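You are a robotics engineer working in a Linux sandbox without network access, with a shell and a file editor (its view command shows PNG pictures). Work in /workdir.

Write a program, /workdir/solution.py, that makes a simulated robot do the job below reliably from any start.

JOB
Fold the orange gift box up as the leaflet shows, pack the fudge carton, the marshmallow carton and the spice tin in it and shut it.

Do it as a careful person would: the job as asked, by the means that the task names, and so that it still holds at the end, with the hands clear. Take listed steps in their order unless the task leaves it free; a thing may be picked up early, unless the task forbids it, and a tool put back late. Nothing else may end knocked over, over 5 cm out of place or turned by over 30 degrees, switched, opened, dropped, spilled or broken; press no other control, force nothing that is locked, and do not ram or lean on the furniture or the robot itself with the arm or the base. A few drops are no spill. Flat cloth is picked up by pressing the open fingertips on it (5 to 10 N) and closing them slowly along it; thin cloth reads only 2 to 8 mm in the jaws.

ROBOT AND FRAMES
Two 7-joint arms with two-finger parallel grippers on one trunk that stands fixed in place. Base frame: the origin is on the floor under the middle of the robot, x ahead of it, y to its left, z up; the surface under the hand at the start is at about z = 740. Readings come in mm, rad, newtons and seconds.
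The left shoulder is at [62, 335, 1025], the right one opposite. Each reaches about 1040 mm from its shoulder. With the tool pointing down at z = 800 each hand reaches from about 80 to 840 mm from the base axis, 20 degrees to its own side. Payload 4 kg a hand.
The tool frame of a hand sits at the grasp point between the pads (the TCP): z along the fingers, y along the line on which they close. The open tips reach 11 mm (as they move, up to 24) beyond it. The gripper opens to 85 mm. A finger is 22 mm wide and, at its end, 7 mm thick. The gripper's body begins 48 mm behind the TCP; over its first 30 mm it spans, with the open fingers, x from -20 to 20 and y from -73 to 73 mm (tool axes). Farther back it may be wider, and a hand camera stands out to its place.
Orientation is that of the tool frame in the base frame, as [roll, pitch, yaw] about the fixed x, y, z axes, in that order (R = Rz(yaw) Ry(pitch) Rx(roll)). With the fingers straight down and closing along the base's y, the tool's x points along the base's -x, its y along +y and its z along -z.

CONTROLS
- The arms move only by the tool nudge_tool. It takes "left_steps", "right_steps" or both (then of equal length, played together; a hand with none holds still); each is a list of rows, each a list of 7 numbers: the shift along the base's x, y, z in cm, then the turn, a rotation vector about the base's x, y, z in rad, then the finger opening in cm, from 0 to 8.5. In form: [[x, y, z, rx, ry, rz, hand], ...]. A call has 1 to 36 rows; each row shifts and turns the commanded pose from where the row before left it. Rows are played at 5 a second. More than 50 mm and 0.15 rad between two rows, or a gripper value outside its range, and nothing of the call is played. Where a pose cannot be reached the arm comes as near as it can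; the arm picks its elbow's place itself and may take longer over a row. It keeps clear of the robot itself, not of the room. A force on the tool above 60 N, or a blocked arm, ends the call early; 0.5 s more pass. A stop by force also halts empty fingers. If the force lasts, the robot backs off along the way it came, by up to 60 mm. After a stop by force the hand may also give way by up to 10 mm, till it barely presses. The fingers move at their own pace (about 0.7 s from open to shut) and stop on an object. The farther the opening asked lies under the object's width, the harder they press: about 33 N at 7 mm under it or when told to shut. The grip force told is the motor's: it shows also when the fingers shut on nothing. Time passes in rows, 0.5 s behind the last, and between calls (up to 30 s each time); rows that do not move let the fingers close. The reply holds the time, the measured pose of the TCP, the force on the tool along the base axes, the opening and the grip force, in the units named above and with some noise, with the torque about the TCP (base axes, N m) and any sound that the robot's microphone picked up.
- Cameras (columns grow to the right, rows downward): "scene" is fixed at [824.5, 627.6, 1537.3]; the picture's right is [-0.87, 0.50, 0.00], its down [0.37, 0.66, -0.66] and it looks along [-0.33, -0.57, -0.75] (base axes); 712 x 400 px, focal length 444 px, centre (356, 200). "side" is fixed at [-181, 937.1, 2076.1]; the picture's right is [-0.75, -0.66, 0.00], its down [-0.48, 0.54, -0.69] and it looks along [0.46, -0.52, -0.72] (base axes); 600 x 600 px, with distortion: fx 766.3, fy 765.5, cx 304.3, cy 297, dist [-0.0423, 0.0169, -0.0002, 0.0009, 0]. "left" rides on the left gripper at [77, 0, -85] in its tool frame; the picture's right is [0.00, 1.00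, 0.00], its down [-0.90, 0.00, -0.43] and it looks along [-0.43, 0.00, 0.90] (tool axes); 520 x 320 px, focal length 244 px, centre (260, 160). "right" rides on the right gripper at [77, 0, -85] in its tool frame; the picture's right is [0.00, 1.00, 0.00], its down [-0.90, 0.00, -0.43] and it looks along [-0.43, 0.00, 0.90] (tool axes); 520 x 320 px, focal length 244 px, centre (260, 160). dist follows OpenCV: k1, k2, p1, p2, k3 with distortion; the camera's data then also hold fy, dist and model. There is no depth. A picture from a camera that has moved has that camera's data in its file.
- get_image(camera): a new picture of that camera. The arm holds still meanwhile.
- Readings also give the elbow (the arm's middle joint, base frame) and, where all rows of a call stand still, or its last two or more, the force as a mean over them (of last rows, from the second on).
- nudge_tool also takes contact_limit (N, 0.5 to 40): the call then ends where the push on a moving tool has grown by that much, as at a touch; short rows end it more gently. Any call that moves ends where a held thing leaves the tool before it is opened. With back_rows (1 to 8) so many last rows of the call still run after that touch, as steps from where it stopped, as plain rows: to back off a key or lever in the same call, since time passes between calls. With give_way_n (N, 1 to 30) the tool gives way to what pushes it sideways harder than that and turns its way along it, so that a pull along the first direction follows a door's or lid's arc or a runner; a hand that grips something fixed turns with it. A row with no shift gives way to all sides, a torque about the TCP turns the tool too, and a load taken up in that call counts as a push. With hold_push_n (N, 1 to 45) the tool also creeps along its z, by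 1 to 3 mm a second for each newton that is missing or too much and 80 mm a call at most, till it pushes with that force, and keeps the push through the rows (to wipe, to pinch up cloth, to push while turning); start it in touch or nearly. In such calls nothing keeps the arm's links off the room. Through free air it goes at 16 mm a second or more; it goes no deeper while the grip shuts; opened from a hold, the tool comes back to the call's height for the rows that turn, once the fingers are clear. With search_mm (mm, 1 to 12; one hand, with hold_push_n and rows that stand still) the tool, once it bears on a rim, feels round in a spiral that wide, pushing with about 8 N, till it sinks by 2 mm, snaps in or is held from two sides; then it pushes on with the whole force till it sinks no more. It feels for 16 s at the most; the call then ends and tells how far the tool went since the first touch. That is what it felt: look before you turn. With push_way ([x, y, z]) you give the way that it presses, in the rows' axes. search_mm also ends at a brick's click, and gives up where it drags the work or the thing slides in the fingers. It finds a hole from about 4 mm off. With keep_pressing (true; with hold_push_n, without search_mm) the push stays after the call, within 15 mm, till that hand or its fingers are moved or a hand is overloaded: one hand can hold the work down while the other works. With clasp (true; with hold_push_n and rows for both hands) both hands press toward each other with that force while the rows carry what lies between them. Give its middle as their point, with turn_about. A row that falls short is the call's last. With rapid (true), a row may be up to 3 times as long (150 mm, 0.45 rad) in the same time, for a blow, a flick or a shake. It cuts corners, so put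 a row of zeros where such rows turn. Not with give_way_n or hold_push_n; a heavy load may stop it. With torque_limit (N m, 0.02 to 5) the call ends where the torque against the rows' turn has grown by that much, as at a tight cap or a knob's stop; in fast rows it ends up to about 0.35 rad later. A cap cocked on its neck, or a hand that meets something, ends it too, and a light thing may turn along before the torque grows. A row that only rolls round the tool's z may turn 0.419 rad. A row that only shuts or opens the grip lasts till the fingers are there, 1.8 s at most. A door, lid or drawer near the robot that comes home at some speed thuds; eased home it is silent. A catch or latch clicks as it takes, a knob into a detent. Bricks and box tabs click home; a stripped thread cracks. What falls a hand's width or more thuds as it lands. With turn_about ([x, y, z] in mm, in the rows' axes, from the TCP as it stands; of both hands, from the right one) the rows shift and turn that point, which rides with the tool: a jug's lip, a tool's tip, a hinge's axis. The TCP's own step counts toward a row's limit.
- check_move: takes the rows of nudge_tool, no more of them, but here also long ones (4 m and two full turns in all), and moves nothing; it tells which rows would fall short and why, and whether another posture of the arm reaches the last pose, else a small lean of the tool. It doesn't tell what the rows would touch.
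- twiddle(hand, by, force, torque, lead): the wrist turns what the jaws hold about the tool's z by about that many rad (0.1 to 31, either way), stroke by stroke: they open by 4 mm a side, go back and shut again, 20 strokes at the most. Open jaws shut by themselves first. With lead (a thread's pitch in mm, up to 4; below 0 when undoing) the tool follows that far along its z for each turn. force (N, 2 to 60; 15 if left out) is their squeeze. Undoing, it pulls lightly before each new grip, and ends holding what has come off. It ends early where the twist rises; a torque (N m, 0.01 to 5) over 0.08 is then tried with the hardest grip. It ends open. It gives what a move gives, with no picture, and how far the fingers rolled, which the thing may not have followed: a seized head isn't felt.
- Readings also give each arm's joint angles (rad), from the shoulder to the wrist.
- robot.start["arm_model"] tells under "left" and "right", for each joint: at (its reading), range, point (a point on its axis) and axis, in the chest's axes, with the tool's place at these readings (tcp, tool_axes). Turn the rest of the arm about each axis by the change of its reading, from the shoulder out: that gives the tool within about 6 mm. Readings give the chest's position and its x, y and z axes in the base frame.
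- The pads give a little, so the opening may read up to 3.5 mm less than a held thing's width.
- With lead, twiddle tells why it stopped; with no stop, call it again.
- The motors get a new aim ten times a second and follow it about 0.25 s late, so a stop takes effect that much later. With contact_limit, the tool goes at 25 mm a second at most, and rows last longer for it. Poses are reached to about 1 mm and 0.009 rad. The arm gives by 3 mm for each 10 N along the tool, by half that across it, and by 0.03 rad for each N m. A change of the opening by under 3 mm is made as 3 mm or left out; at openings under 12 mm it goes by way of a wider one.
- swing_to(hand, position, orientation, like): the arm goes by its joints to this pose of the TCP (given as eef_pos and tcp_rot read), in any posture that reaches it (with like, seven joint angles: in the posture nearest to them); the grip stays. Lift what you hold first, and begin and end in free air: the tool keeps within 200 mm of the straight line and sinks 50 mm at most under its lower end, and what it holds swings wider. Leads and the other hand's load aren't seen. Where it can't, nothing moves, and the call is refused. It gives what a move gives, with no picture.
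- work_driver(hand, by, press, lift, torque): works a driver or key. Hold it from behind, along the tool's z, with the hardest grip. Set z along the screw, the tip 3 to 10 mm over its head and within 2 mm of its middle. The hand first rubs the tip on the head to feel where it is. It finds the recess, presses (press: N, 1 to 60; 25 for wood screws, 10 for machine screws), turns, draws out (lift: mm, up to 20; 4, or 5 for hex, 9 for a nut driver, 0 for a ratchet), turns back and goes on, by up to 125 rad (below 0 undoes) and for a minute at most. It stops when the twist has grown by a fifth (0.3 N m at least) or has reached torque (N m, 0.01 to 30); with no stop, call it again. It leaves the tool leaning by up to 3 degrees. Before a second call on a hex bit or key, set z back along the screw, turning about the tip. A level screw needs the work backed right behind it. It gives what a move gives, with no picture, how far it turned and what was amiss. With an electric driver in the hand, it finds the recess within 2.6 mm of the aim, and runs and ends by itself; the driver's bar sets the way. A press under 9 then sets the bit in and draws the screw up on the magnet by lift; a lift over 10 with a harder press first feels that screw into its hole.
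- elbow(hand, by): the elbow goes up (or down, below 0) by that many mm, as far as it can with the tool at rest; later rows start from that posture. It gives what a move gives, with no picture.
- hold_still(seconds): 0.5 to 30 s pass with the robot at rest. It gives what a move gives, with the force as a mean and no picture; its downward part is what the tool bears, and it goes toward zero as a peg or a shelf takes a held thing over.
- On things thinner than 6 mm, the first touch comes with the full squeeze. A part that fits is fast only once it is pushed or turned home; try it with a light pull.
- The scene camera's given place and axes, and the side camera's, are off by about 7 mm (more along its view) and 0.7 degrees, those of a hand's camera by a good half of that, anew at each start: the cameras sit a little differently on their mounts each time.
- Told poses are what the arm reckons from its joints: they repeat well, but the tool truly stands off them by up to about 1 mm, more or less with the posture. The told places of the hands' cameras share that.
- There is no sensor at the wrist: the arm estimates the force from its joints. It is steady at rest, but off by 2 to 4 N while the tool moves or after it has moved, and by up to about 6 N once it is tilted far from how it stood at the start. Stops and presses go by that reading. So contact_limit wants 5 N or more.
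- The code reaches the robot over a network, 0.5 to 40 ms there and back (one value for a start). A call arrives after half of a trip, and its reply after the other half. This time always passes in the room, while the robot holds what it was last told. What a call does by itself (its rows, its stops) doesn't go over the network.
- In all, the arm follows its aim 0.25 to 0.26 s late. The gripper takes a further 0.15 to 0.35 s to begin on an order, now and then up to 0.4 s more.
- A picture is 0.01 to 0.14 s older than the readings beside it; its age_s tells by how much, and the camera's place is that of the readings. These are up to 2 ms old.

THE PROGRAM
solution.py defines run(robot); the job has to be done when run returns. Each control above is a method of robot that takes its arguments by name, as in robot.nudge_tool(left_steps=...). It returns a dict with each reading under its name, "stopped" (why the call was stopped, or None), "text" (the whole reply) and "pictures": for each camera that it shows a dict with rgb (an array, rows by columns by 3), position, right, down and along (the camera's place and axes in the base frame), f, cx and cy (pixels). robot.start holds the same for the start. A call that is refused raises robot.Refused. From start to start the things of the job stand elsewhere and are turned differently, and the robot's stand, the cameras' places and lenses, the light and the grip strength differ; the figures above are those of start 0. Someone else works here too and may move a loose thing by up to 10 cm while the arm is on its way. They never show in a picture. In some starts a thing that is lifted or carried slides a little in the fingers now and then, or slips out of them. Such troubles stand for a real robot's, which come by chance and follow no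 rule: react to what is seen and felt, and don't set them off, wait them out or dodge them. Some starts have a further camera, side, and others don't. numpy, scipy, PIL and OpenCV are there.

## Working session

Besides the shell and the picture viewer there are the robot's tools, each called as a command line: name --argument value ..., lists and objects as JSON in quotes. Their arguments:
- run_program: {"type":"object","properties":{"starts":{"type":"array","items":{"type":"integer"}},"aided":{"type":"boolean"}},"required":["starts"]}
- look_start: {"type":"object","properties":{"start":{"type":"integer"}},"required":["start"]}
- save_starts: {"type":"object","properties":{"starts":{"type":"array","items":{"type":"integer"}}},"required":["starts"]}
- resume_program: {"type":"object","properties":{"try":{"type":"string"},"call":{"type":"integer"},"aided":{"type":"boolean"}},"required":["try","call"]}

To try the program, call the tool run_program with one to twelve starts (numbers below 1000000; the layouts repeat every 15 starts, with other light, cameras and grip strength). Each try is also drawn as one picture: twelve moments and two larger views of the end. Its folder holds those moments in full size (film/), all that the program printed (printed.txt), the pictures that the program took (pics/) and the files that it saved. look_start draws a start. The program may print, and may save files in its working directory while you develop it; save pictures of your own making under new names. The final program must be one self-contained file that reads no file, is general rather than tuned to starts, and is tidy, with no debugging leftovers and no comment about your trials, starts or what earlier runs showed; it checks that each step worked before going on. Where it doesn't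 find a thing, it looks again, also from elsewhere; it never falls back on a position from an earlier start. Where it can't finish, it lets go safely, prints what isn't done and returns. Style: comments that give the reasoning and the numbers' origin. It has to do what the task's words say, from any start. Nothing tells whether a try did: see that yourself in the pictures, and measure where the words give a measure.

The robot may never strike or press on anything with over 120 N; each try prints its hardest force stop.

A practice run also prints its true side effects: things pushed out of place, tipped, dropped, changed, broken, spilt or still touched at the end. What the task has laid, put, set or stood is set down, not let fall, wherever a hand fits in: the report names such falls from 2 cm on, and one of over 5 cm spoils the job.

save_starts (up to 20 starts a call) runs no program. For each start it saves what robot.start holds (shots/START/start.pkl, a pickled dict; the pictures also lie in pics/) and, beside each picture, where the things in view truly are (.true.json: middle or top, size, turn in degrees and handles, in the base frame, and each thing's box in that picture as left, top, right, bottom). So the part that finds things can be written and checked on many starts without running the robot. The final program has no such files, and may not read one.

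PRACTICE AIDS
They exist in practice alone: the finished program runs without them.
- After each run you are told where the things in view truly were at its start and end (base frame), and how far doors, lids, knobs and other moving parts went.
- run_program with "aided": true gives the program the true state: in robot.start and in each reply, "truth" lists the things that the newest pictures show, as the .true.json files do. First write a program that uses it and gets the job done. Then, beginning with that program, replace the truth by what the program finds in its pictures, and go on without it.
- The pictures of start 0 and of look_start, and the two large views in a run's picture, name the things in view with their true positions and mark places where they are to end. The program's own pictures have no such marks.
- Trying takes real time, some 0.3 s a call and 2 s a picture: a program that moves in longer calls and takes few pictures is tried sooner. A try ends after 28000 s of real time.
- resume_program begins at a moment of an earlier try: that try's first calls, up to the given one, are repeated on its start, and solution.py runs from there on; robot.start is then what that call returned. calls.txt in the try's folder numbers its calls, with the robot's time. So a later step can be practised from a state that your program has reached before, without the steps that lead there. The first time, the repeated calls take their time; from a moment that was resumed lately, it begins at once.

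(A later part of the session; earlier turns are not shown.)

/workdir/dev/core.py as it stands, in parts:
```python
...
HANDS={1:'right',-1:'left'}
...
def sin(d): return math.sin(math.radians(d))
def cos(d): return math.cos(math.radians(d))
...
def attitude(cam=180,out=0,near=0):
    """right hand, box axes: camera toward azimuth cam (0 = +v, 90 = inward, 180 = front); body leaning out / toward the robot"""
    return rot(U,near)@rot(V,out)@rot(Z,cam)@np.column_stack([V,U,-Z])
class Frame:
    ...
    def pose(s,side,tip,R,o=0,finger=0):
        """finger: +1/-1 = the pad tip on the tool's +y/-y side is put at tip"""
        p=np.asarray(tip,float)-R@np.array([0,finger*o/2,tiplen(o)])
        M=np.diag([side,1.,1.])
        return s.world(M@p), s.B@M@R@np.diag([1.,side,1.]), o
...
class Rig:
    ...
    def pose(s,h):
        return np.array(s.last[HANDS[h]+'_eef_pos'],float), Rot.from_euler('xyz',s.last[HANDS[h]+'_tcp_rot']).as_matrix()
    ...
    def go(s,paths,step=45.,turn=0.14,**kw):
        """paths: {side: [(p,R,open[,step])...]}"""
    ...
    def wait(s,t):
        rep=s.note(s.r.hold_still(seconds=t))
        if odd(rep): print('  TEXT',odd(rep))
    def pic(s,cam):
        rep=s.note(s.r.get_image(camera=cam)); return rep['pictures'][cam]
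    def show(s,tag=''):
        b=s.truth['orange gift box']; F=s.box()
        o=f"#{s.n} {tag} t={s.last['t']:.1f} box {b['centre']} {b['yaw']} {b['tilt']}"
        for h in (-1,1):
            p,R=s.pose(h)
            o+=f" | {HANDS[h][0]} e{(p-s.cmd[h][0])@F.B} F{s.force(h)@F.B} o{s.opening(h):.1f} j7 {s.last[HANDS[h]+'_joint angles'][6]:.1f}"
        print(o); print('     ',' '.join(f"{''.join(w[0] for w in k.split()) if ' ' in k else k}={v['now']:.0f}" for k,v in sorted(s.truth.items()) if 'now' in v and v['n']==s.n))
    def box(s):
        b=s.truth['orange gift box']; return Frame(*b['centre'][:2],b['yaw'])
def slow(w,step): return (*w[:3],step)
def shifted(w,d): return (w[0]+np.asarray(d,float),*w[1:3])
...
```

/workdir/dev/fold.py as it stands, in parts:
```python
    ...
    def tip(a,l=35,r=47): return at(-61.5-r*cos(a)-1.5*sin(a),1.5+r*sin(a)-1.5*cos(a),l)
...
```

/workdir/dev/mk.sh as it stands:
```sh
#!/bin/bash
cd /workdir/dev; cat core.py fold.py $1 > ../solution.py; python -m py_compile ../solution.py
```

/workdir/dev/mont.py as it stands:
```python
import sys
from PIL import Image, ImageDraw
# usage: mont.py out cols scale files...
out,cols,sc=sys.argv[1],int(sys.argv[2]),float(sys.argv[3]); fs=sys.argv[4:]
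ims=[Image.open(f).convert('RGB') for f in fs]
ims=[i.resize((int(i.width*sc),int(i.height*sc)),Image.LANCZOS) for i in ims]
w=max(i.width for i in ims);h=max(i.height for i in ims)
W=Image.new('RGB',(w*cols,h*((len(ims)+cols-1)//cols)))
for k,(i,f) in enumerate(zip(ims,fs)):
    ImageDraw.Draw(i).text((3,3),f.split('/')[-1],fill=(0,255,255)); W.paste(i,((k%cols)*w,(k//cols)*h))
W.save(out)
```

resume_program --try "runs/015_start4" --call 15 --aided true

```text
start 4: the program ran to its end; ended at 95 s after 22 calls; force stops 0; side effects: none; picture: runs/016_start4/film.png
truly, at the start (base frame, mm): orange gift box middle [591.0, -22.0, 741.0], turned -95.0 degrees; fudge carton middle [772.0, 188.0, 755.0], turned 84.0 degrees; orange gift box inside top [595.0, -22.0, 743.0], turned -95.0 degrees; marshmallow carton middle [680.0, 263.0, 756.0], turned -137.0 degrees; spice tin middle [566.0, -516.0, 756.0], turned 52.0 degrees; orange gift box right inner wall middle [576.0, -213.0, 741.0], turned to 0.0 degrees (shut 90.0, open 0.0); orange gift box right front ear middle [492.0, -136.0, 741.0], turned to -0.0 degrees (shut 90.0, open 0.0); orange gift box right wall top middle [578.0, -181.0, 741.0], turned to 0.0 degrees (shut 90.0, open 0.0); orange gift box right outer wall middle [581.0, -149.0, 741.0], turned to 0.0 degrees (shut 90.0, open 0.0); orange gift box right back ear middle [670.0, -151.0, 741.0], turned to 0.0 degrees (shut 90.0, open 0.0); orange gift box left front ear middle [512.0, 107.0, 741.0], turned to -0.0 degrees (shut 90.0, open 0.0); orange gift box front wall middle [501.0, -14.0, 741.0], turned to 0.0 degrees (shut 90.0, open 0.0); orange gift box left inner wall middle [607.0, 169.0, 741.0], turned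 to 0.0 degrees (shut 90.0, open 0.0); orange gift box left wall top middle [604.0, 138.0, 741.0], turned to 0.0 degrees (shut 90.0, open 0.0); orange gift box left outer wall middle [602.0, 105.0, 741.0], turned to 0.0 degrees (shut 90.0, open 0.0); orange gift box back wall middle [682.0, -29.0, 741.0], turned to -0.0 degrees (shut 90.0, open 0.0)
truly, at the end (base frame, mm): orange gift box middle [461.0, -26.0, 741.0], turned -90.0 degrees; fudge carton middle [772.0, 188.0, 755.0], turned 84.0 degrees; orange gift box inside top [465.0, -26.0, 743.0], turned -90.0 degrees; marshmallow carton middle [680.0, 263.0, 756.0], turned -137.0 degrees; spice tin middle [566.0, -516.0, 756.0], turned 52.0 degrees; orange gift box right lid wing middle [553.0, -135.0, 857.0], turned to 10.7 degrees (shut 90.0, open 0.0); orange gift box right back ear middle [530.0, -149.0, 768.0], turned to -0.9 degrees (shut 90.0, open 0.0); orange gift box right inner wall middle [460.0, -218.0, 743.0], turned to -0.0 degrees (shut 90.0, open 0.0); orange gift box right wall top middle [460.0, -186.0, 742.0], turned to 0.3 degrees (shut 90.0, open 0.0); orange gift box right outer wall middle [460.0, -154.0, 742.0], turned to 0.7 degrees (shut 90.0, open 0.0); orange gift box left inner wall middle [462.0, 165.0, 742.0], turned to 0.0 degrees (shut 90.0, open 0.0); orange gift box left wall top middle [461.0, 134.0, 741.0], turned to 0.0 degrees (shut 90.0, open 0.0); orange gift box left front ear middle [391.0, 96.0, 768.0], turned to -0.0 degrees (shut 90.0, open 0.0); orange gift box right front ear middle [390.0, -148.0, 768.0], turned to 0.0 degrees (shut 90.0, open 0.0); orange gift box lid middle [556.0, -27.0, 854.0], turned to 0.3 degrees (shut 90.0, open 0.0); orange gift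 box left lid wing middle [557.0, 82.0, 856.0], turned to 0.0 degrees (shut 90.0, open 0.0)
truly, parts that move: orange gift box right inner wall turns from 90 (shut) to 0 (open) degrees: 0 at the start, 0 to 0 on the way, -0 at the end; orange gift box right front ear turns from 90 (shut) to 0 (open) degrees: -0 at the start, -0 to -0 on the way, 0 at the end; orange gift box right wall top turns from 90 (shut) to 0 (open) degrees: 0 at the start, 0 to 0.3 on the way, 0.3 at the end; orange gift box right outer wall turns from 90 (shut) to 0 (open) degrees: 0 at the start, 0 to 0.8 on the way, 0.7 at the end; orange gift box right back ear turns from 90 (shut) to 0 (open) degrees: 0 at the start, -1.1 to 0.1 on the way, -0.9 at the end; orange gift box left front ear turns from 90 (shut) to 0 (open) degrees: -0 at the start, -0 to -0 on the way, -0 at the end; orange gift box front wall turns from 90 (shut) to 0 (open) degrees: 0 at the start, 0 to 133.1 on the way, 72.3 at the end; orange gift box left inner wall turns from 90 (shut) to 0 (open) degrees: 0 at the start, 0 to 0 on the way, 0 at the end
13 | l e[ 0.3 -0.4  5.5] F[-3.3 -2.9  9. ] o56.5 j7 0.8 | r e[ 0.   1.2 -0.6] F[-1.2  2.7 -1.7] o0.0 j7 2.0
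      bw=-1 fw=72 low=0 lid=-0 rbe=0 rfe=0 riw=-0 rlw=0 row=0 rwt=-0 tf=-0
#5 held t=60.8 box [459.0, -30.0, 741.0] -89.0 0 | l e[ 1.1  3.6 13.1] F[-4.2 -2.5 20.2] o58.0 j7 0.9 | r e[-1.   1.1 -0.7] F[-4.   3.2 -2.4] o0.0 j7 2.0
      bw=12 fw=72 low=0 lid=6 rbe=0 rfe=0 riw=-0 rlw=13 row=0 rwt=-0 tf=-0
#6 half t=62.1 box [459.0, -30.0, 742.0] -88.0 1 | l e[ 1.   5.7 12.9] F[-4.8  0.6 19.5] o58.5 j7 0.9 | r e[ 1.4  1.2 -0.8] F[-1.6  3.8 -4.6] o0.0 j7 2.1
      bw=38 fw=72 low=0 lid=9 rbe=0 rfe=0 riw=-0 rlw=26 row=0 rwt=-0 tf=-0
#8 up t=63.5 box [457.0, -29.0, 743.0] -89.0 4 | l e[ 1.4  6.2 13.1] F[-5.3 -0.2 19. ] o58.8 j7 0.9 | r e[ 4.8  4.3 -2.2] F[ 4.   7.5 -6.8] o0.0 j7 2.2
      bw=74 fw=72 low=0 lid=8 rbe=0 rfe=0 riw=-0 rlw=24 row=0 rwt=-0 tf=-0
#11 released t=72.7 box [456.0, -29.0, 741.0] -89.0 0 | l e[ 1.6  3.7 12.2] F[-4.5  0.5 19.2] o58.5 j7 0.9 | r e[-1.   1.1 -0.8] F[-1.5  2.8 -1.3] o0.0 j7 -0.3
      bw=35 fw=72 lfe=-0 low=0 lid=1 rbe=0 rfe=0 riw=-0 rlw=11 row=0 rwt=-0
#13 at ear t=75.6 box [456.0, -29.0, 741.0] -89.0 0 | l e[ 1.7  3.6 12.2] F[-4.2  0.6 19. ] o58.5 j7 0.9 | r e[-0.2  2.   1.9] F[-0.8  3.6  2.3] o45.5 j7 -1.6
      bw=35 fw=72 lfe=-0 low=0 lid=1 rbe=0 rfe=0 riw=-0 rlw=11 row=0 rwt=-0
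#14 pinched t=77.3 box [456.0, -29.0, 741.0] -89.0 0 | l e[ 1.7  3.7 12.2] F[-4.3  0.7 18.9] o58.5 j7 0.9 | r e[-0.2 -0.2 -0.9] F[ 0.4 -1.1  0.2] o2.8 j7 -1.6
      bw=46 fw=72 lfe=-0 low=0 lid=0 rbe=-0 rfe=0 riw=-0 rlw=11 row=0 rwt=-0
#15 free t=80.5 box [460.0, -27.0, 742.0] -90.0 0 | l e[-0.3 -0.4  0.4] F[-0.8 -1.7  0.3] o0.0 j7 2.3 | r e[-0.8  1.5 -0.6] F[-1.4  2.2 -0.6] o2.8 j7 -1.6
      bw=47 lfe=-0 liw=0 lwt=-0 lid=0 rbe=-0 rfe=0 riw=-0 rlw=11 row=0 rwt=-0
#16 over t=84.7 box [455.0, -31.0, 742.0] -89.0 0 | l e[ 0.2 -0.1  0.4] F[-0.2 -0.4  0.7] o0.0 j7 2.3 | r e[ 0.4  1.2 -0.6] F[-2.7  1.7  3.3] o2.8 j7 1.3
      bw=134 liw=0 llw=0 lwt=0 lid=0 rbe=-0 rfe=0 riw=-0 rlw=11 row=0 rwt=0
#20 back t=92.8 box [460.0, -26.0, 743.0] -90.0 2 | l e[ 0.2 -0.   0.3] F[-0.2 -0.4  0.5] o0.0 j7 2.3 | r e[-0.9  1.2 -0.7] F[-2.2 -0.1 -1.4] o3.2 j7 -1.0
      bw=76 lfe=-0 liw=0 lwt=0 lid=0 rbe=-1 rfe=0 riw=-0 rlw=11 row=1 rwt=0
#22 let go t=94.8 box [461.0, -26.0, 741.0] -90.0 0 | l e[0.4 0.2 0.4] F[-0.  -0.7  0.2] o0.0 j7 2.3 | r e[-0.5  1.5  0.2] F[-1.4  2.6 -1.7] o34.8 j7 -1.1
      lfe=-0 liw=0 llw=0 lwt=0 lid=0 rbe=-1 rfe=0 riw=-0 rlw=11 row=1 rwt=0
```

```bash
cd /workdir; head -9 runs/016_start4/printed.txt; ls runs/016_start4/pics; tail -24 runs/016_start4/calls.txt | tr '\n' ';'; python - <<'E'
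from PIL import Image
import glob
fs=sorted(glob.glob('/workdir/runs/016_start4/pics/*scene.png'))[-5:]
W=Image.new('RGB',(3*600,2*560))
for i,f in enumerate(fs): W.paste(Image.open(f).crop((270,60,570,340)).resize((600,560),Image.LANCZOS),(i%3*600,i//3*560))
W.paste(Image.open(sorted(glob.glob('/workdir/runs/016_start4/pics/*left.png'))[-1]),(1200,560))
W.save('/tmp/a.png')
E
```

```text
#0 resumed t=49.3 box [459.0, -30.0, 742.0] -90.0 0 | l e[0. 0. 0.] F[-1.7  2.2  0.5] o85.2 j7 1.8 | r e[0. 0. 0.] F[-0.7  1.3 -1. ] o0.0 j7 -0.8
      
#1 beside wing t=56.8 box [459.0, -30.0, 742.0] -90.0 0 | l e[-0.2  0.3  0.4] F[-0.6  0.3  1.3] o55.5 j7 0.9 | r e[-0.5  1.2 -0.7] F[-1.6  3.1 -1.2] o0.0 j7 2.0
      bw=-0 fw=72 lbe=0 lfe=-0 low=0 lwt=0 rbe=0 rfe=0 riw=0 rlw=0 row=0 rwt=0
#2 tilted t=58.3 box [458.0, -30.0, 746.0] -90.0 13 | l e[ 0.2 -0.6  5.4] F[-3.5 -2.6  8.7] o56.5 j7 0.8 | r e[-0.6  1.  -0.3] F[-2.4  2.8 -1. ] o0.0 j7 2.0
      bw=-1 fw=72 lbe=0 lfe=-0 low=0 rbe=0 rfe=0 riw=-0 rlw=0 row=0 rwt=-0
#3 under t=59.6 box [458.0, -30.0, 746.0] -89.0 13 | l e[ 0.3 -0.4  5.5] F[-3.3 -2.9  9. ] o56.5 j7 0.8 | r e[ 0.   1.2 -0.6] F[-1.2  2.7 -1.7] o0.0 j7 2.0
      bw=-1 fw=72 low=0 lid=-0 rbe=0 rfe=0 riw=-0 rlw=0 row=0 rwt=-0 tf=-0
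#5 held t=60.8 box [459.0, -30.0, 741.0] -89.0 0 | l e[ 1.1  3.6 13.1] F[-4.2 -2.5 20.2] o58.0 j7 0.9 | r e[-1.   1.1 -0.7] F[-4.   3.2 -2.4] o0.0 j7 2.0
028_scene.json
028_scene.png
031_scene.json
031_scene.png
033_scene.json
033_scene.png
037_scene.json
037_scene.png
043_scene.json
043_scene.png
044_left.json
044_left.png
14 46.8 s nudge_tool;15 49.3 s nudge_tool;16 56.8 s nudge_tool;17 58.3 s nudge_tool;18 59.6 s nudge_tool;19 59.6 s get_image;20 60.8 s nudge_tool;21 62.1 s nudge_tool;22 62.1 s get_image;23 63.5 s nudge_tool;24 63.5 s get_image;25 67.0 s hold_still;26 72.7 s nudge_tool;27 72.7 s get_image;28 75.6 s nudge_tool;29 77.3 s nudge_tool;30 80.5 s nudge_tool;31 84.7 s nudge_tool;32 84.7 s get_image;33 84.7 s get_image;34 89.2 s hold_still;35 92.8 s nudge_tool;36 93.9 s nudge_tool;37 94.8 s nudge_tool;
```

View /tmp/a.png

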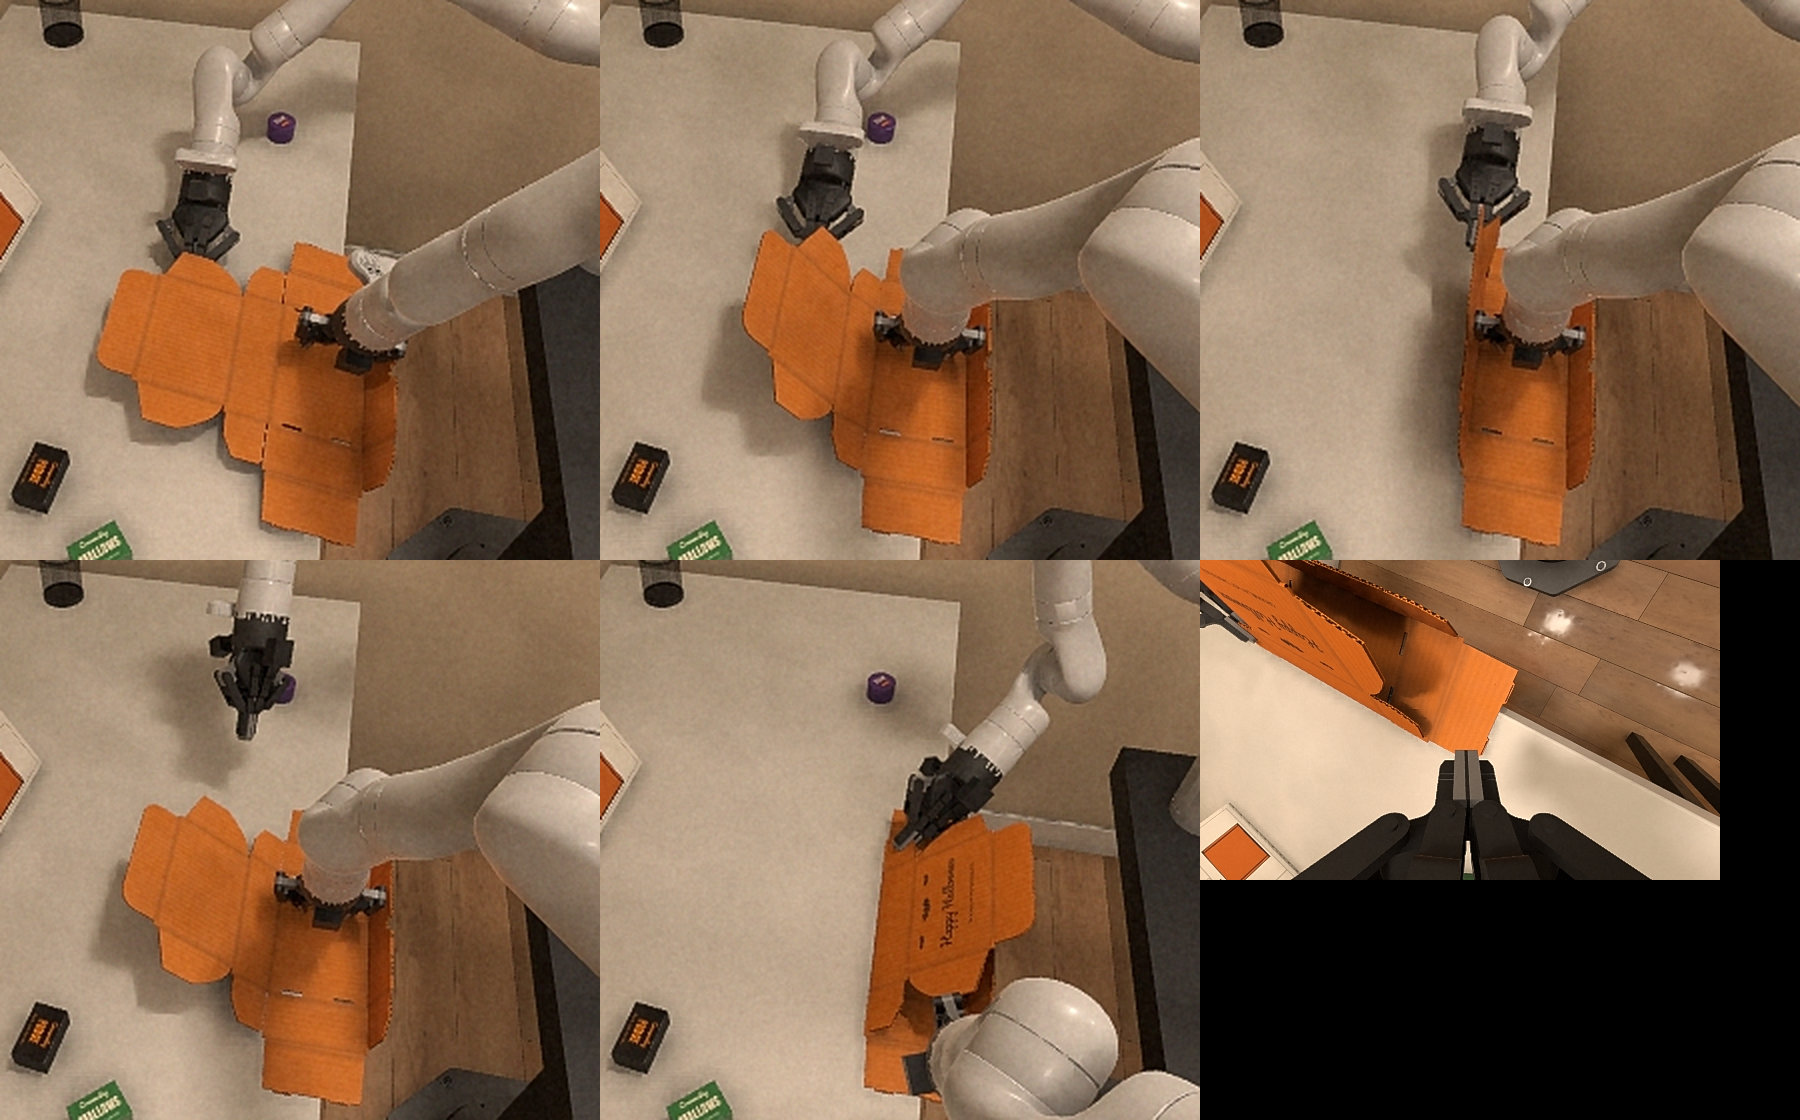

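```bash
cd /workdir
cat >> dev/fold.py <<'E'
def hold_floor(g,h,box,u=40,v=0):
    R=attitude(175,15); P=lambda z,u=u: box.pose(h,(u,v,z),R)
    g.go({h:[P(100,u+30),P(80),P(16),slow(P(-7),5)]})
def leave_floor(g,h,box):
    g.go({h:[shifted(g.cmd[h],(0,0,20)),shifted(g.cmd[h],(0,0,95)),box.pose(h,(200,-10,110),attitude(175,35))]})
def ears(g,h,box,walls):
    R=attitude(175,40)
    for end,wall in ((-1,walls[0]),(1,walls[1])):
        z=24; hinge=61.5+z/math.tan(math.radians(wall))
        def P(a,r=41,z=z):
            n=1.5+11*abs(cos(a))+5*abs(sin(a))
            return box.pose(h,(95+r*cos(a)+n*sin(a),end*(hinge-r*sin(a)+n*cos(a)),z),R)
        g.go({h:[box.pose(h,(185,end*80,z+10),R),P(-12,70),P(-12)]})
        g.go({h:[P(a) for a in np.linspace(0,140,9)]}); g.show('ear over')
        g.wait(2)
        g.go({h:[P(a) for a in (120,100,80,60)]+[box.pose(h,(180,end*20,z+10),R)]}); g.show('ear done')
def side_wall(g,h,box):
    def P(tip,out,o,v=0): return box.pose(h,(tip[0],v,tip[1]),attitude(180,out),o,inner)
    inner=1 if attitude(180)[0,1]<0 else -1
    arc=lambda a,r=100,n=9: (98.2+r*cos(a)+n*sin(a),1.5+r*sin(a)-n*cos(a))
    g.go({h:[P((250,40),55,0,-43),P((245,-32),55,0,-43),P((195,-32),55,0,-43)]}); g.show('under side')
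    g.go({h:[P(arc(-8),55,0,-43),P(arc(5),55,0,-43),P(arc(20),55,0,-43),P(arc(35),57,0,-25),P(arc(50,97),58,20,0),P(arc(65,95),60,40,0)]}); g.show('side 65')
    def two(a,b):
        d=np.subtract(a,b); return P(a,math.degrees(math.atan2(d[1],-d[0])),float(np.hypot(*d)))
    g.go({h:[two((110,93),(130,52)),two((90,91),(112,51))]}); g.show('side a')
    g.go({h:[two((78,87),(102,49)),two((68,78),(100,45))]}); g.show('side b'); g.pic(HANDS[h])
    g.go({h:[two((65,66),(100,41))]}); g.show('side c'); g.pic(HANDS[h])
    g.go({h:[two((66,56),(100,38)),two((68,47),(100,35))]}); g.show('side d'); g.pic(HANDS[h])
    g.go({h:[two((72,39),(100,32)),two((78,32),(100,28))]}); g.show('side e'); g.pic(HANDS[h])
    g.go({h:[two((86,25),(100,25))]}); g.show('side f')
    g.go({h:[box.pose(h,(95,0,20),attitude(180),0)]}); g.show('side g'); g.pic(HANDS[h]); g.pic('scene')
E
cat > dev/m2.py <<'E'
def run(robot):
    g=Rig(robot); XE=437.; g.show('resumed'); box=g.box()
    g.go({1:[box.pose(1,(220,60,130),attitude(c,30)) for c in (-45,45,110)]+[box.pose(1,(220,0,110),attitude(175,35))]})
    hold_floor(g,-1,box,0); g.show('held')
    ears(g,1,g.box(),(72,76)); g.pic('right')
    leave_floor(g,-1,box); box=g.box()
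    g.go({1:box.pose(1,(190,0,110),attitude(175,25))})
    hold_floor(g,1,box,35); g.show('held')
    ears(g,-1,g.box(),(72,76)); g.pic('left'); g.pic('scene')
    side_wall(g,-1,g.box())
E
dev/mk.sh m2.py
```

```text
(no output)
```

resume_program --try "runs/016_start4" --call 37 --aided true

```text
start 4: the program ran to its end; ended at 160 s after 40 calls; force stops 1, the hardest at 67 N; side effects: gift box is still touched; gift box left side is still touched; gift box left roll is still touched; gift box left inner is still touched; picture: runs/017_start4/film.png
truly, at the start (base frame, mm): orange gift box middle [591.0, -22.0, 741.0], turned -95.0 degrees; fudge carton middle [772.0, 188.0, 755.0], turned 84.0 degrees; orange gift box inside top [595.0, -22.0, 743.0], turned -95.0 degrees; marshmallow carton middle [680.0, 263.0, 756.0], turned -137.0 degrees; spice tin middle [566.0, -516.0, 756.0], turned 52.0 degrees; orange gift box right inner wall middle [576.0, -213.0, 741.0], turned to 0.0 degrees (shut 90.0, open 0.0); orange gift box right front ear middle [492.0, -136.0, 741.0], turned to -0.0 degrees (shut 90.0, open 0.0); orange gift box right wall top middle [578.0, -181.0, 741.0], turned to 0.0 degrees (shut 90.0, open 0.0); orange gift box right outer wall middle [581.0, -149.0, 741.0], turned to 0.0 degrees (shut 90.0, open 0.0); orange gift box right back ear middle [670.0, -151.0, 741.0], turned to 0.0 degrees (shut 90.0, open 0.0); orange gift box left front ear middle [512.0, 107.0, 741.0], turned to -0.0 degrees (shut 90.0, open 0.0); orange gift box front wall middle [501.0, -14.0, 741.0], turned to 0.0 degrees (shut 90.0, open 0.0); orange gift box left inner wall middle [607.0, 169.0, 741.0], turned to 0.0 degrees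 (shut 90.0, open 0.0); orange gift box left wall top middle [604.0, 138.0, 741.0], turned to 0.0 degrees (shut 90.0, open 0.0); orange gift box left outer wall middle [602.0, 105.0, 741.0], turned to 0.0 degrees (shut 90.0, open 0.0); orange gift box back wall middle [682.0, -29.0, 741.0], turned to -0.0 degrees (shut 90.0, open 0.0)
truly, at the end (base frame, mm): orange gift box middle [464.0, -27.0, 742.0], turned -90.0 degrees; fudge carton middle [772.0, 188.0, 755.0], turned 84.0 degrees; orange gift box inside top [468.0, -27.0, 743.0], turned -90.0 degrees; marshmallow carton middle [680.0, 263.0, 756.0], turned -137.0 degrees; spice tin middle [566.0, -516.0, 756.0], turned 52.0 degrees; orange gift box left wall top middle [465.0, 69.0, 803.0], turned to 7.8 degrees (shut 90.0, open 0.0); orange gift box left inner wall middle [464.0, 42.0, 796.0], turned to 102.0 degrees (shut 90.0, open 0.0); orange gift box left outer wall middle [465.0, 70.0, 771.0], turned to 91.2 degrees (shut 90.0, open 0.0); orange gift box left front ear middle [419.0, 67.0, 777.0], turned to 92.5 degrees (shut 90.0, open 0.0); orange gift box left back ear middle [511.0, 66.0, 778.0], turned to 92.3 degrees (shut 90.0, open 0.0); orange gift box right front ear middle [417.0, -128.0, 777.0], turned to 77.5 degrees (shut 90.0, open 0.0); orange gift box right back ear middle [510.0, -129.0, 777.0], turned to 75.6 degrees (shut 90.0, open 0.0); orange gift box front wall middle [392.0, -27.0, 768.0], turned to 69.2 degrees (shut 90.0, open 0.0); orange gift box back wall middle [536.0, -28.0, 769.0], turned to 68.2 degrees (shut 90.0, open 0.0); orange gift box right outer wall middle [463.0, -155.0, 742.0], turned to 0.8 degrees (shut 90.0, open 0.0); orange gift box left lid wing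 middle [570.0, 80.0, 853.0], turned to 0.0 degrees (shut 90.0, open 0.0)
truly, parts that move: orange gift box right inner wall turns from 90 (shut) to 0 (open) degrees: 0 at the start, 0 to 0 on the way, -0 at the end; orange gift box right front ear turns from 90 (shut) to 0 (open) degrees: -0 at the start, -0 to 140.5 on the way, 77.5 at the end; orange gift box right wall top turns from 90 (shut) to 0 (open) degrees: 0 at the start, 0 to 0.3 on the way, 0.3 at the end; orange gift box right outer wall turns from 90 (shut) to 0 (open) degrees: 0 at the start, 0 to 0.8 on the way, 0.8 at the end; orange gift box right back ear turns from 90 (shut) to 0 (open) degrees: 0 at the start, -1.1 to 137.1 on the way, 75.6 at the end; orange gift box left front ear turns from 90 (shut) to 0 (open) degrees: -0 at the start, -0 to 140.6 on the way, 92.5 at the end; orange gift box front wall turns from 90 (shut) to 0 (open) degrees: 0 at the start, 0 to 74.3 on the way, 69.2 at the end; orange gift box left inner wall turns from 90 (shut) to 0 (open) degrees: 0 at the start, 0 to 102 on the way, 102 at the end
der side t=148.7 box [462.0, -27.0, 741.0] -90.0 0 | l e[-3.7  0.6  0.2] F[-9.1 -0.5  0. ] o0.0 j7 2.7 | r e[-1.4  1.2  9.8] F[ 2.1 -3.2 21.7] o0.0 j7 2.0
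      bw=72 fw=72 lfe=78 liw=1 low=0 lwt=0 lid=0 rbe=76 rfe=78 row=1 rwt=0
#27 side 65 t=150.9 box [462.0, -27.0, 741.0] -90.0 0 | l e[-0.1  0.2 -0.1] F[-3.3 -0.5  0.7] o40.0 j7 2.7 | r e[-1.4  1.3  9.8] F[ 2.  -2.9 22.1] o0.0 j7 2.0
      bw=71 fw=72 lbe=77 lfe=78 liw=5 low=60 lwt=6 rbe=76 rfe=78 row=1 rwt=0
#28 side a t=152.4 box [462.0, -27.0, 741.0] -90.0 0 | l e[-0.7 -0.1  0.5] F[-4.1 -0.4  2. ] o46.0 j7 2.6 | r e[-1.5  1.3  9.8] F[ 1.7 -2.8 21.8] o0.0 j7 2.0
      bw=69 fw=72 lbe=93 lfe=94 liw=6 llw=0 low=92 lwt=8 rbe=76 rfe=78 row=1
#29 side b t=153.5 box [462.0, -27.0, 741.0] -90.0 0 | l e[0.1 1.1 1. ] F[-2.7  2.3  3.5] o46.0 j7 2.3 | r e[-1.5  1.3  9.8] F[ 2.  -3.  22.1] o0.0 j7 2.0
      bw=69 fw=71 lbe=110 lfe=112 liw=13 llw=0 low=97 lwt=34 rbe=76 rfe=78 row=1
#31 side c t=154.9 box [463.0, -27.0, 741.0] -90.0 0 | l e[1.2 0.6 3.3] F[-0.5  0.5  7.2] o43.5 j7 2.2 | r e[-1.5  1.4  9.8] F[ 1.7 -2.6 21.6] o0.0 j7 2.0
      bw=69 fw=70 lbe=109 lfe=109 liw=31 llw=0 low=96 lwt=40 rbe=76 rfe=78 row=1
#33 side d t=156.4 box [463.0, -27.0, 741.0] -90.0 0 | l e[ 2.3  0.6 12. ] F[-2.6 -4.8 24. ] o35.2 j7 2.0 | r e[-1.5  1.4  9.8] F[ 1.4 -2.2 21.2] o0.0 j7 2.0
      bw=68 fw=70 lbe=106 lfe=107 liw=73 llw=0 low=96 lwt=24 rbe=76 rfe=78 row=1
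#35 side e t=157.4 box [463.0, -27.0, 741.0] -90.0 0 | l e[ 6.3  0.8 24.9] F[-6.2 -7.5 48.1] o27.5 j7 2.0 | r e[-1.5  1.4  9.8] F[ 1.5 -1.8 20.9] o0.0 j7 2.0
      bw=68 fw=69 lbe=99 lfe=100 liw=90 llw=0 low=94 lwt=15 rbe=76 rfe=78 row=1
#37 side f t=159.1 box [463.0, -27.0, 741.0] -90.0 0 | l e[ 7.1  0.7 31.2] F[ -6.8 -11.4  55.8] o25.2 j7 1.9 | r e[-1.6  1.4  9.8] F[ 1.2 -1.2 20.1] o0.0 j7 2.0
      bw=68 fw=69 lbe=93 lfe=94 liw=100 llw=0 low=92 lwt=10 rbe=76 rfe=78 row=1
  TEXT ['stops so far: 1, the hardest at 67 N', 'stopped in row 1 (left hand): the force on the tool passed its limit at 67 N (the readings are from after the stop); the commanded pose is now the measured one']
  STOPPED stopped in row 1 (left hand): the force on the tool passed its limit at 67 N (the readings are from after the stop); the commanded pose is now the measured one
#38 side g t=159.9 box [464.0, -27.0, 742.0] -90.0 0 | l e[0. 0. 0.] F[-4.9 -0.9  3.2] o23.2 j7 1.9 | r e[-1.5  2.2 10.7] F[0.  0.5 2.7] o0.0 j7 2.0
      bw=68 fw=69 lbe=92 lfe=92 liw=102 llw=0 low=91 lwt=8 rbe=76 rfe=78 row=1
```

```bash
cd /workdir; head -26 runs/017_start4/printed.txt; ls runs/017_start4/pics; tail -41 runs/017_start4/calls.txt | tr '\n' ';'; python dev/mont.py /tmp/a.png 3 1.2 $(ls runs/017_start4/pics/*right.png runs/017_start4/pics/*left.png | grep -v 000_) $(ls runs/017_start4/pics/*scene.png | tail -2)
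```

```text
#0 resumed t=94.8 box [461.0, -26.0, 741.0] -90.0 0 | l e[0. 0. 0.] F[-0.  -0.7  0.2] o0.0 j7 2.3 | r e[0. 0. 0.] F[-1.4  2.6 -1.7] o34.8 j7 -1.1
      
#3 held t=106.5 box [461.0, -26.0, 741.0] -90.0 0 | l e[ 0.2 -0.2 10.2] F[-7.6 -5.3 20.5] o0.0 j7 1.9 | r e[-0.6 -0.6 -0.4] F[-1.8  1.9 -0.7] o0.0 j7 2.8
      bw=73 fw=72 lbe=-0 lfe=-0 low=0 lid=0 rbe=-1 rfe=0 riw=-0 row=1 rwt=0
#5 ear over t=110.5 box [461.0, -27.0, 741.0] -90.0 0 | l e[ 0.5  0.1 10.2] F[-7.2 -4.8 19.9] o0.0 j7 1.9 | r e[-0.4 -0.2  0. ] F[-0.5  2.9 -0.6] o0.0 j7 2.5
      bw=73 fw=74 lbe=-0 lfe=-0 low=0 lid=0 rbe=-1 rfe=140 riw=-0 row=1 rwt=0
#7 ear done t=114.8 box [461.0, -27.0, 741.0] -90.0 0 | l e[ 0.7  0.2 10.2] F[-7.2 -4.7 20.2] o0.0 j7 1.9 | r e[-0.  -1.3 -0.9] F[-2.4  3.  -1.8] o0.0 j7 2.7
      bw=73 fw=72 lbe=-0 lfe=-0 low=0 lid=0 rbe=-1 rfe=78 riw=-0 row=1 rwt=0
#9 ear over t=118.7 box [461.0, -27.0, 741.0] -90.0 0 | l e[ 0.8  0.4 10.2] F[-6.8 -4.2 20. ] o0.0 j7 1.9 | r e[ 1.7 -0.3 -0.4] F[ 2.   1.3 -0.5] o0.0 j7 2.5
      bw=74 fw=72 lbe=-0 low=0 lid=0 rbe=137 rfe=78 riw=-0 rlw=14 row=1 rwt=0
#11 ear done t=123.6 box [462.0, -27.0, 741.0] -90.0 0 | l e[ 0.9  0.6 10.2] F[-6.5 -4.  19.9] o0.0 j7 1.9 | r e[-0.9 -0.3 -0.2] F[-2.2  2.4 -1. ] o0.0 j7 2.7
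      bw=71 fw=72 lfe=-0 low=0 lid=0 rbe=76 rfe=78 riw=-0 rlw=10 row=1 rwt=0
#15 held t=129.6 box [461.0, -27.0, 741.0] -90.0 0 | l e[ 0.2 -0.1  0.7] F[-1.  -0.3  2.1] o0.0 j7 2.5 | r e[-1.3  0.2 10. ] F[ 2.2 -4.4 22.3] o0.0 j7 2.0
      bw=71 fw=72 lfe=-0 liw=0 lwt=-0 lid=0 rbe=76 rfe=78 rlw=10 row=1 rwt=0
#17 ear over t=133.6 box [462.0, -27.0, 741.0] -90.0 0 | l e[0.2 0.4 1.1] F[-3.1  0.7  3.2] o0.0 j7 2.3 | r e[-1.4  0.3 10. ] F[ 2.  -4.1 22.1] o0.0 j7 2.0
      bw=71 fw=74 lbe=-0 lfe=141 liw=0 low=0 lwt=-0 rbe=76 rfe=78 row=1 rwt=0
#19 ear done t=137.9 box [462.0, -27.0, 741.0] -90.0 0 | l e[0.2 0.  0.7] F[ 0.5 -0.1  0.5] o0.0 j7 2.5 | r e[-1.4  0.5 10. ] F[ 2.2 -4.  22.4] o0.0 j7 2.0
      bw=71 fw=72 lbe=-0 lfe=78 liw=0 low=0 lwt=-0 rbe=76 rfe=78 row=1 rwt=0
#21 ear over t=142.5 box [462.0, -27.0, 741.0] -90.0 0 | l e[-0.3  0.1  0.2] F[-3.2 -1.2  2.1] o0.0 j7 2.4 | r e[-1.6  0.7 10. ] F[ 1.6 -3.6 21.8] o0.0 j7 2.0
      bw=73 fw=72 lbe=135 lfe=78 liw=-0 llw=0 low=0 lwt=-0 rbe=76 rfe=78 row=1
#23 ear done t=146.8 box [462.0, -27.0, 741.0] -90.0 0 | l e[-0.5  0.3  0. ] F[-2.1  1.3  0.9] o0.0 j7 2.6 | r e[-1.6  0.9  9.8] F[ 1.8 -3.4 22. ] o0.0 j7 2.0
      bw=72 fw=72 lbe=76 lfe=78 liw=-0 low=0 lwt=-0 rbe=76 rfe=78 row=1 rwt=0
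#26 under side t=148.7 box [462.0, -27.0, 741.0] -90.0 0 | l e[-3.7  0.6  0.2] F[-9.1 -0.5  0. ] o0.0 j7 2.7 | r e[-1.4  1.2  9.8] F[ 2.1 -3.2 21.7] o0.0 j7 2.0
      bw=72 fw=72 lfe=78 liw=1 low=0 lwt=0 lid=0 rbe=76 rfe=78 row=1 rwt=0
#27 side 65 t=150.9 box [462.0, -27.0, 741.0] -90.0 0 | l e[-0.1  0.2 -0.1] F[-3.3 -0.5  0.7] o40.0 j7 2.7 | r e[-1.4  1.3  9.8] F[ 2.  -2.9 22.1] o0.0 j7 2.0
      bw=71 fw=72 lbe=77 lfe=78 liw=5 low=60 lwt=6 rbe=76 rfe=78 row=1 rwt=0
068_right.json
068_right.png
083_left.json
083_left.png
084_scene.json
084_scene.png
089_left.json
089_left.png
092_left.json
092_left.png
094_left.json
094_left.png
096_left.json
096_left.png
099_left.json
099_left.png
100_scene.json
100_scene.png
37 94.8 s nudge_tool;38 102.6 s nudge_tool;39 103.3 s nudge_tool;40 106.5 s nudge_tool;41 108.1 s nudge_tool;42 110.5 s nudge_tool;43 113.0 s hold_still;44 114.8 s nudge_tool;45 116.3 s nudge_tool;46 118.7 s nudge_tool;47 121.2 s hold_still;48 123.6 s nudge_tool;49 123.6 s get_image;50 126.0 s nudge_tool;51 126.9 s nudge_tool;52 129.6 s nudge_tool;53 131.1 s nudge_tool;54 133.6 s nudge_tool;55 136.1 s hold_still;56 137.9 s nudge_tool;57 139.5 s nudge_tool;58 142.5 s nudge_tool;59 145.0 s hold_still;60 146.8 s nudge_tool;61 146.8 s get_image;62 146.8 s get_image;63 148.7 s nudge_tool;64 150.9 s nudge_tool;65 152.4 s nudge_tool;66 153.5 s nudge_tool;67 153.5 s get_image;68 154.9 s nudge_tool;69 154.9 s get_image;70 156.4 s nudge_tool;71 156.4 s get_image;72 157.4 s nudge_tool;73 157.4 s get_image;74 159.1 s nudge_tool;75 159.9 s nudge_tool;76 159.9 s get_image;77 159.9 s get_image;
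```

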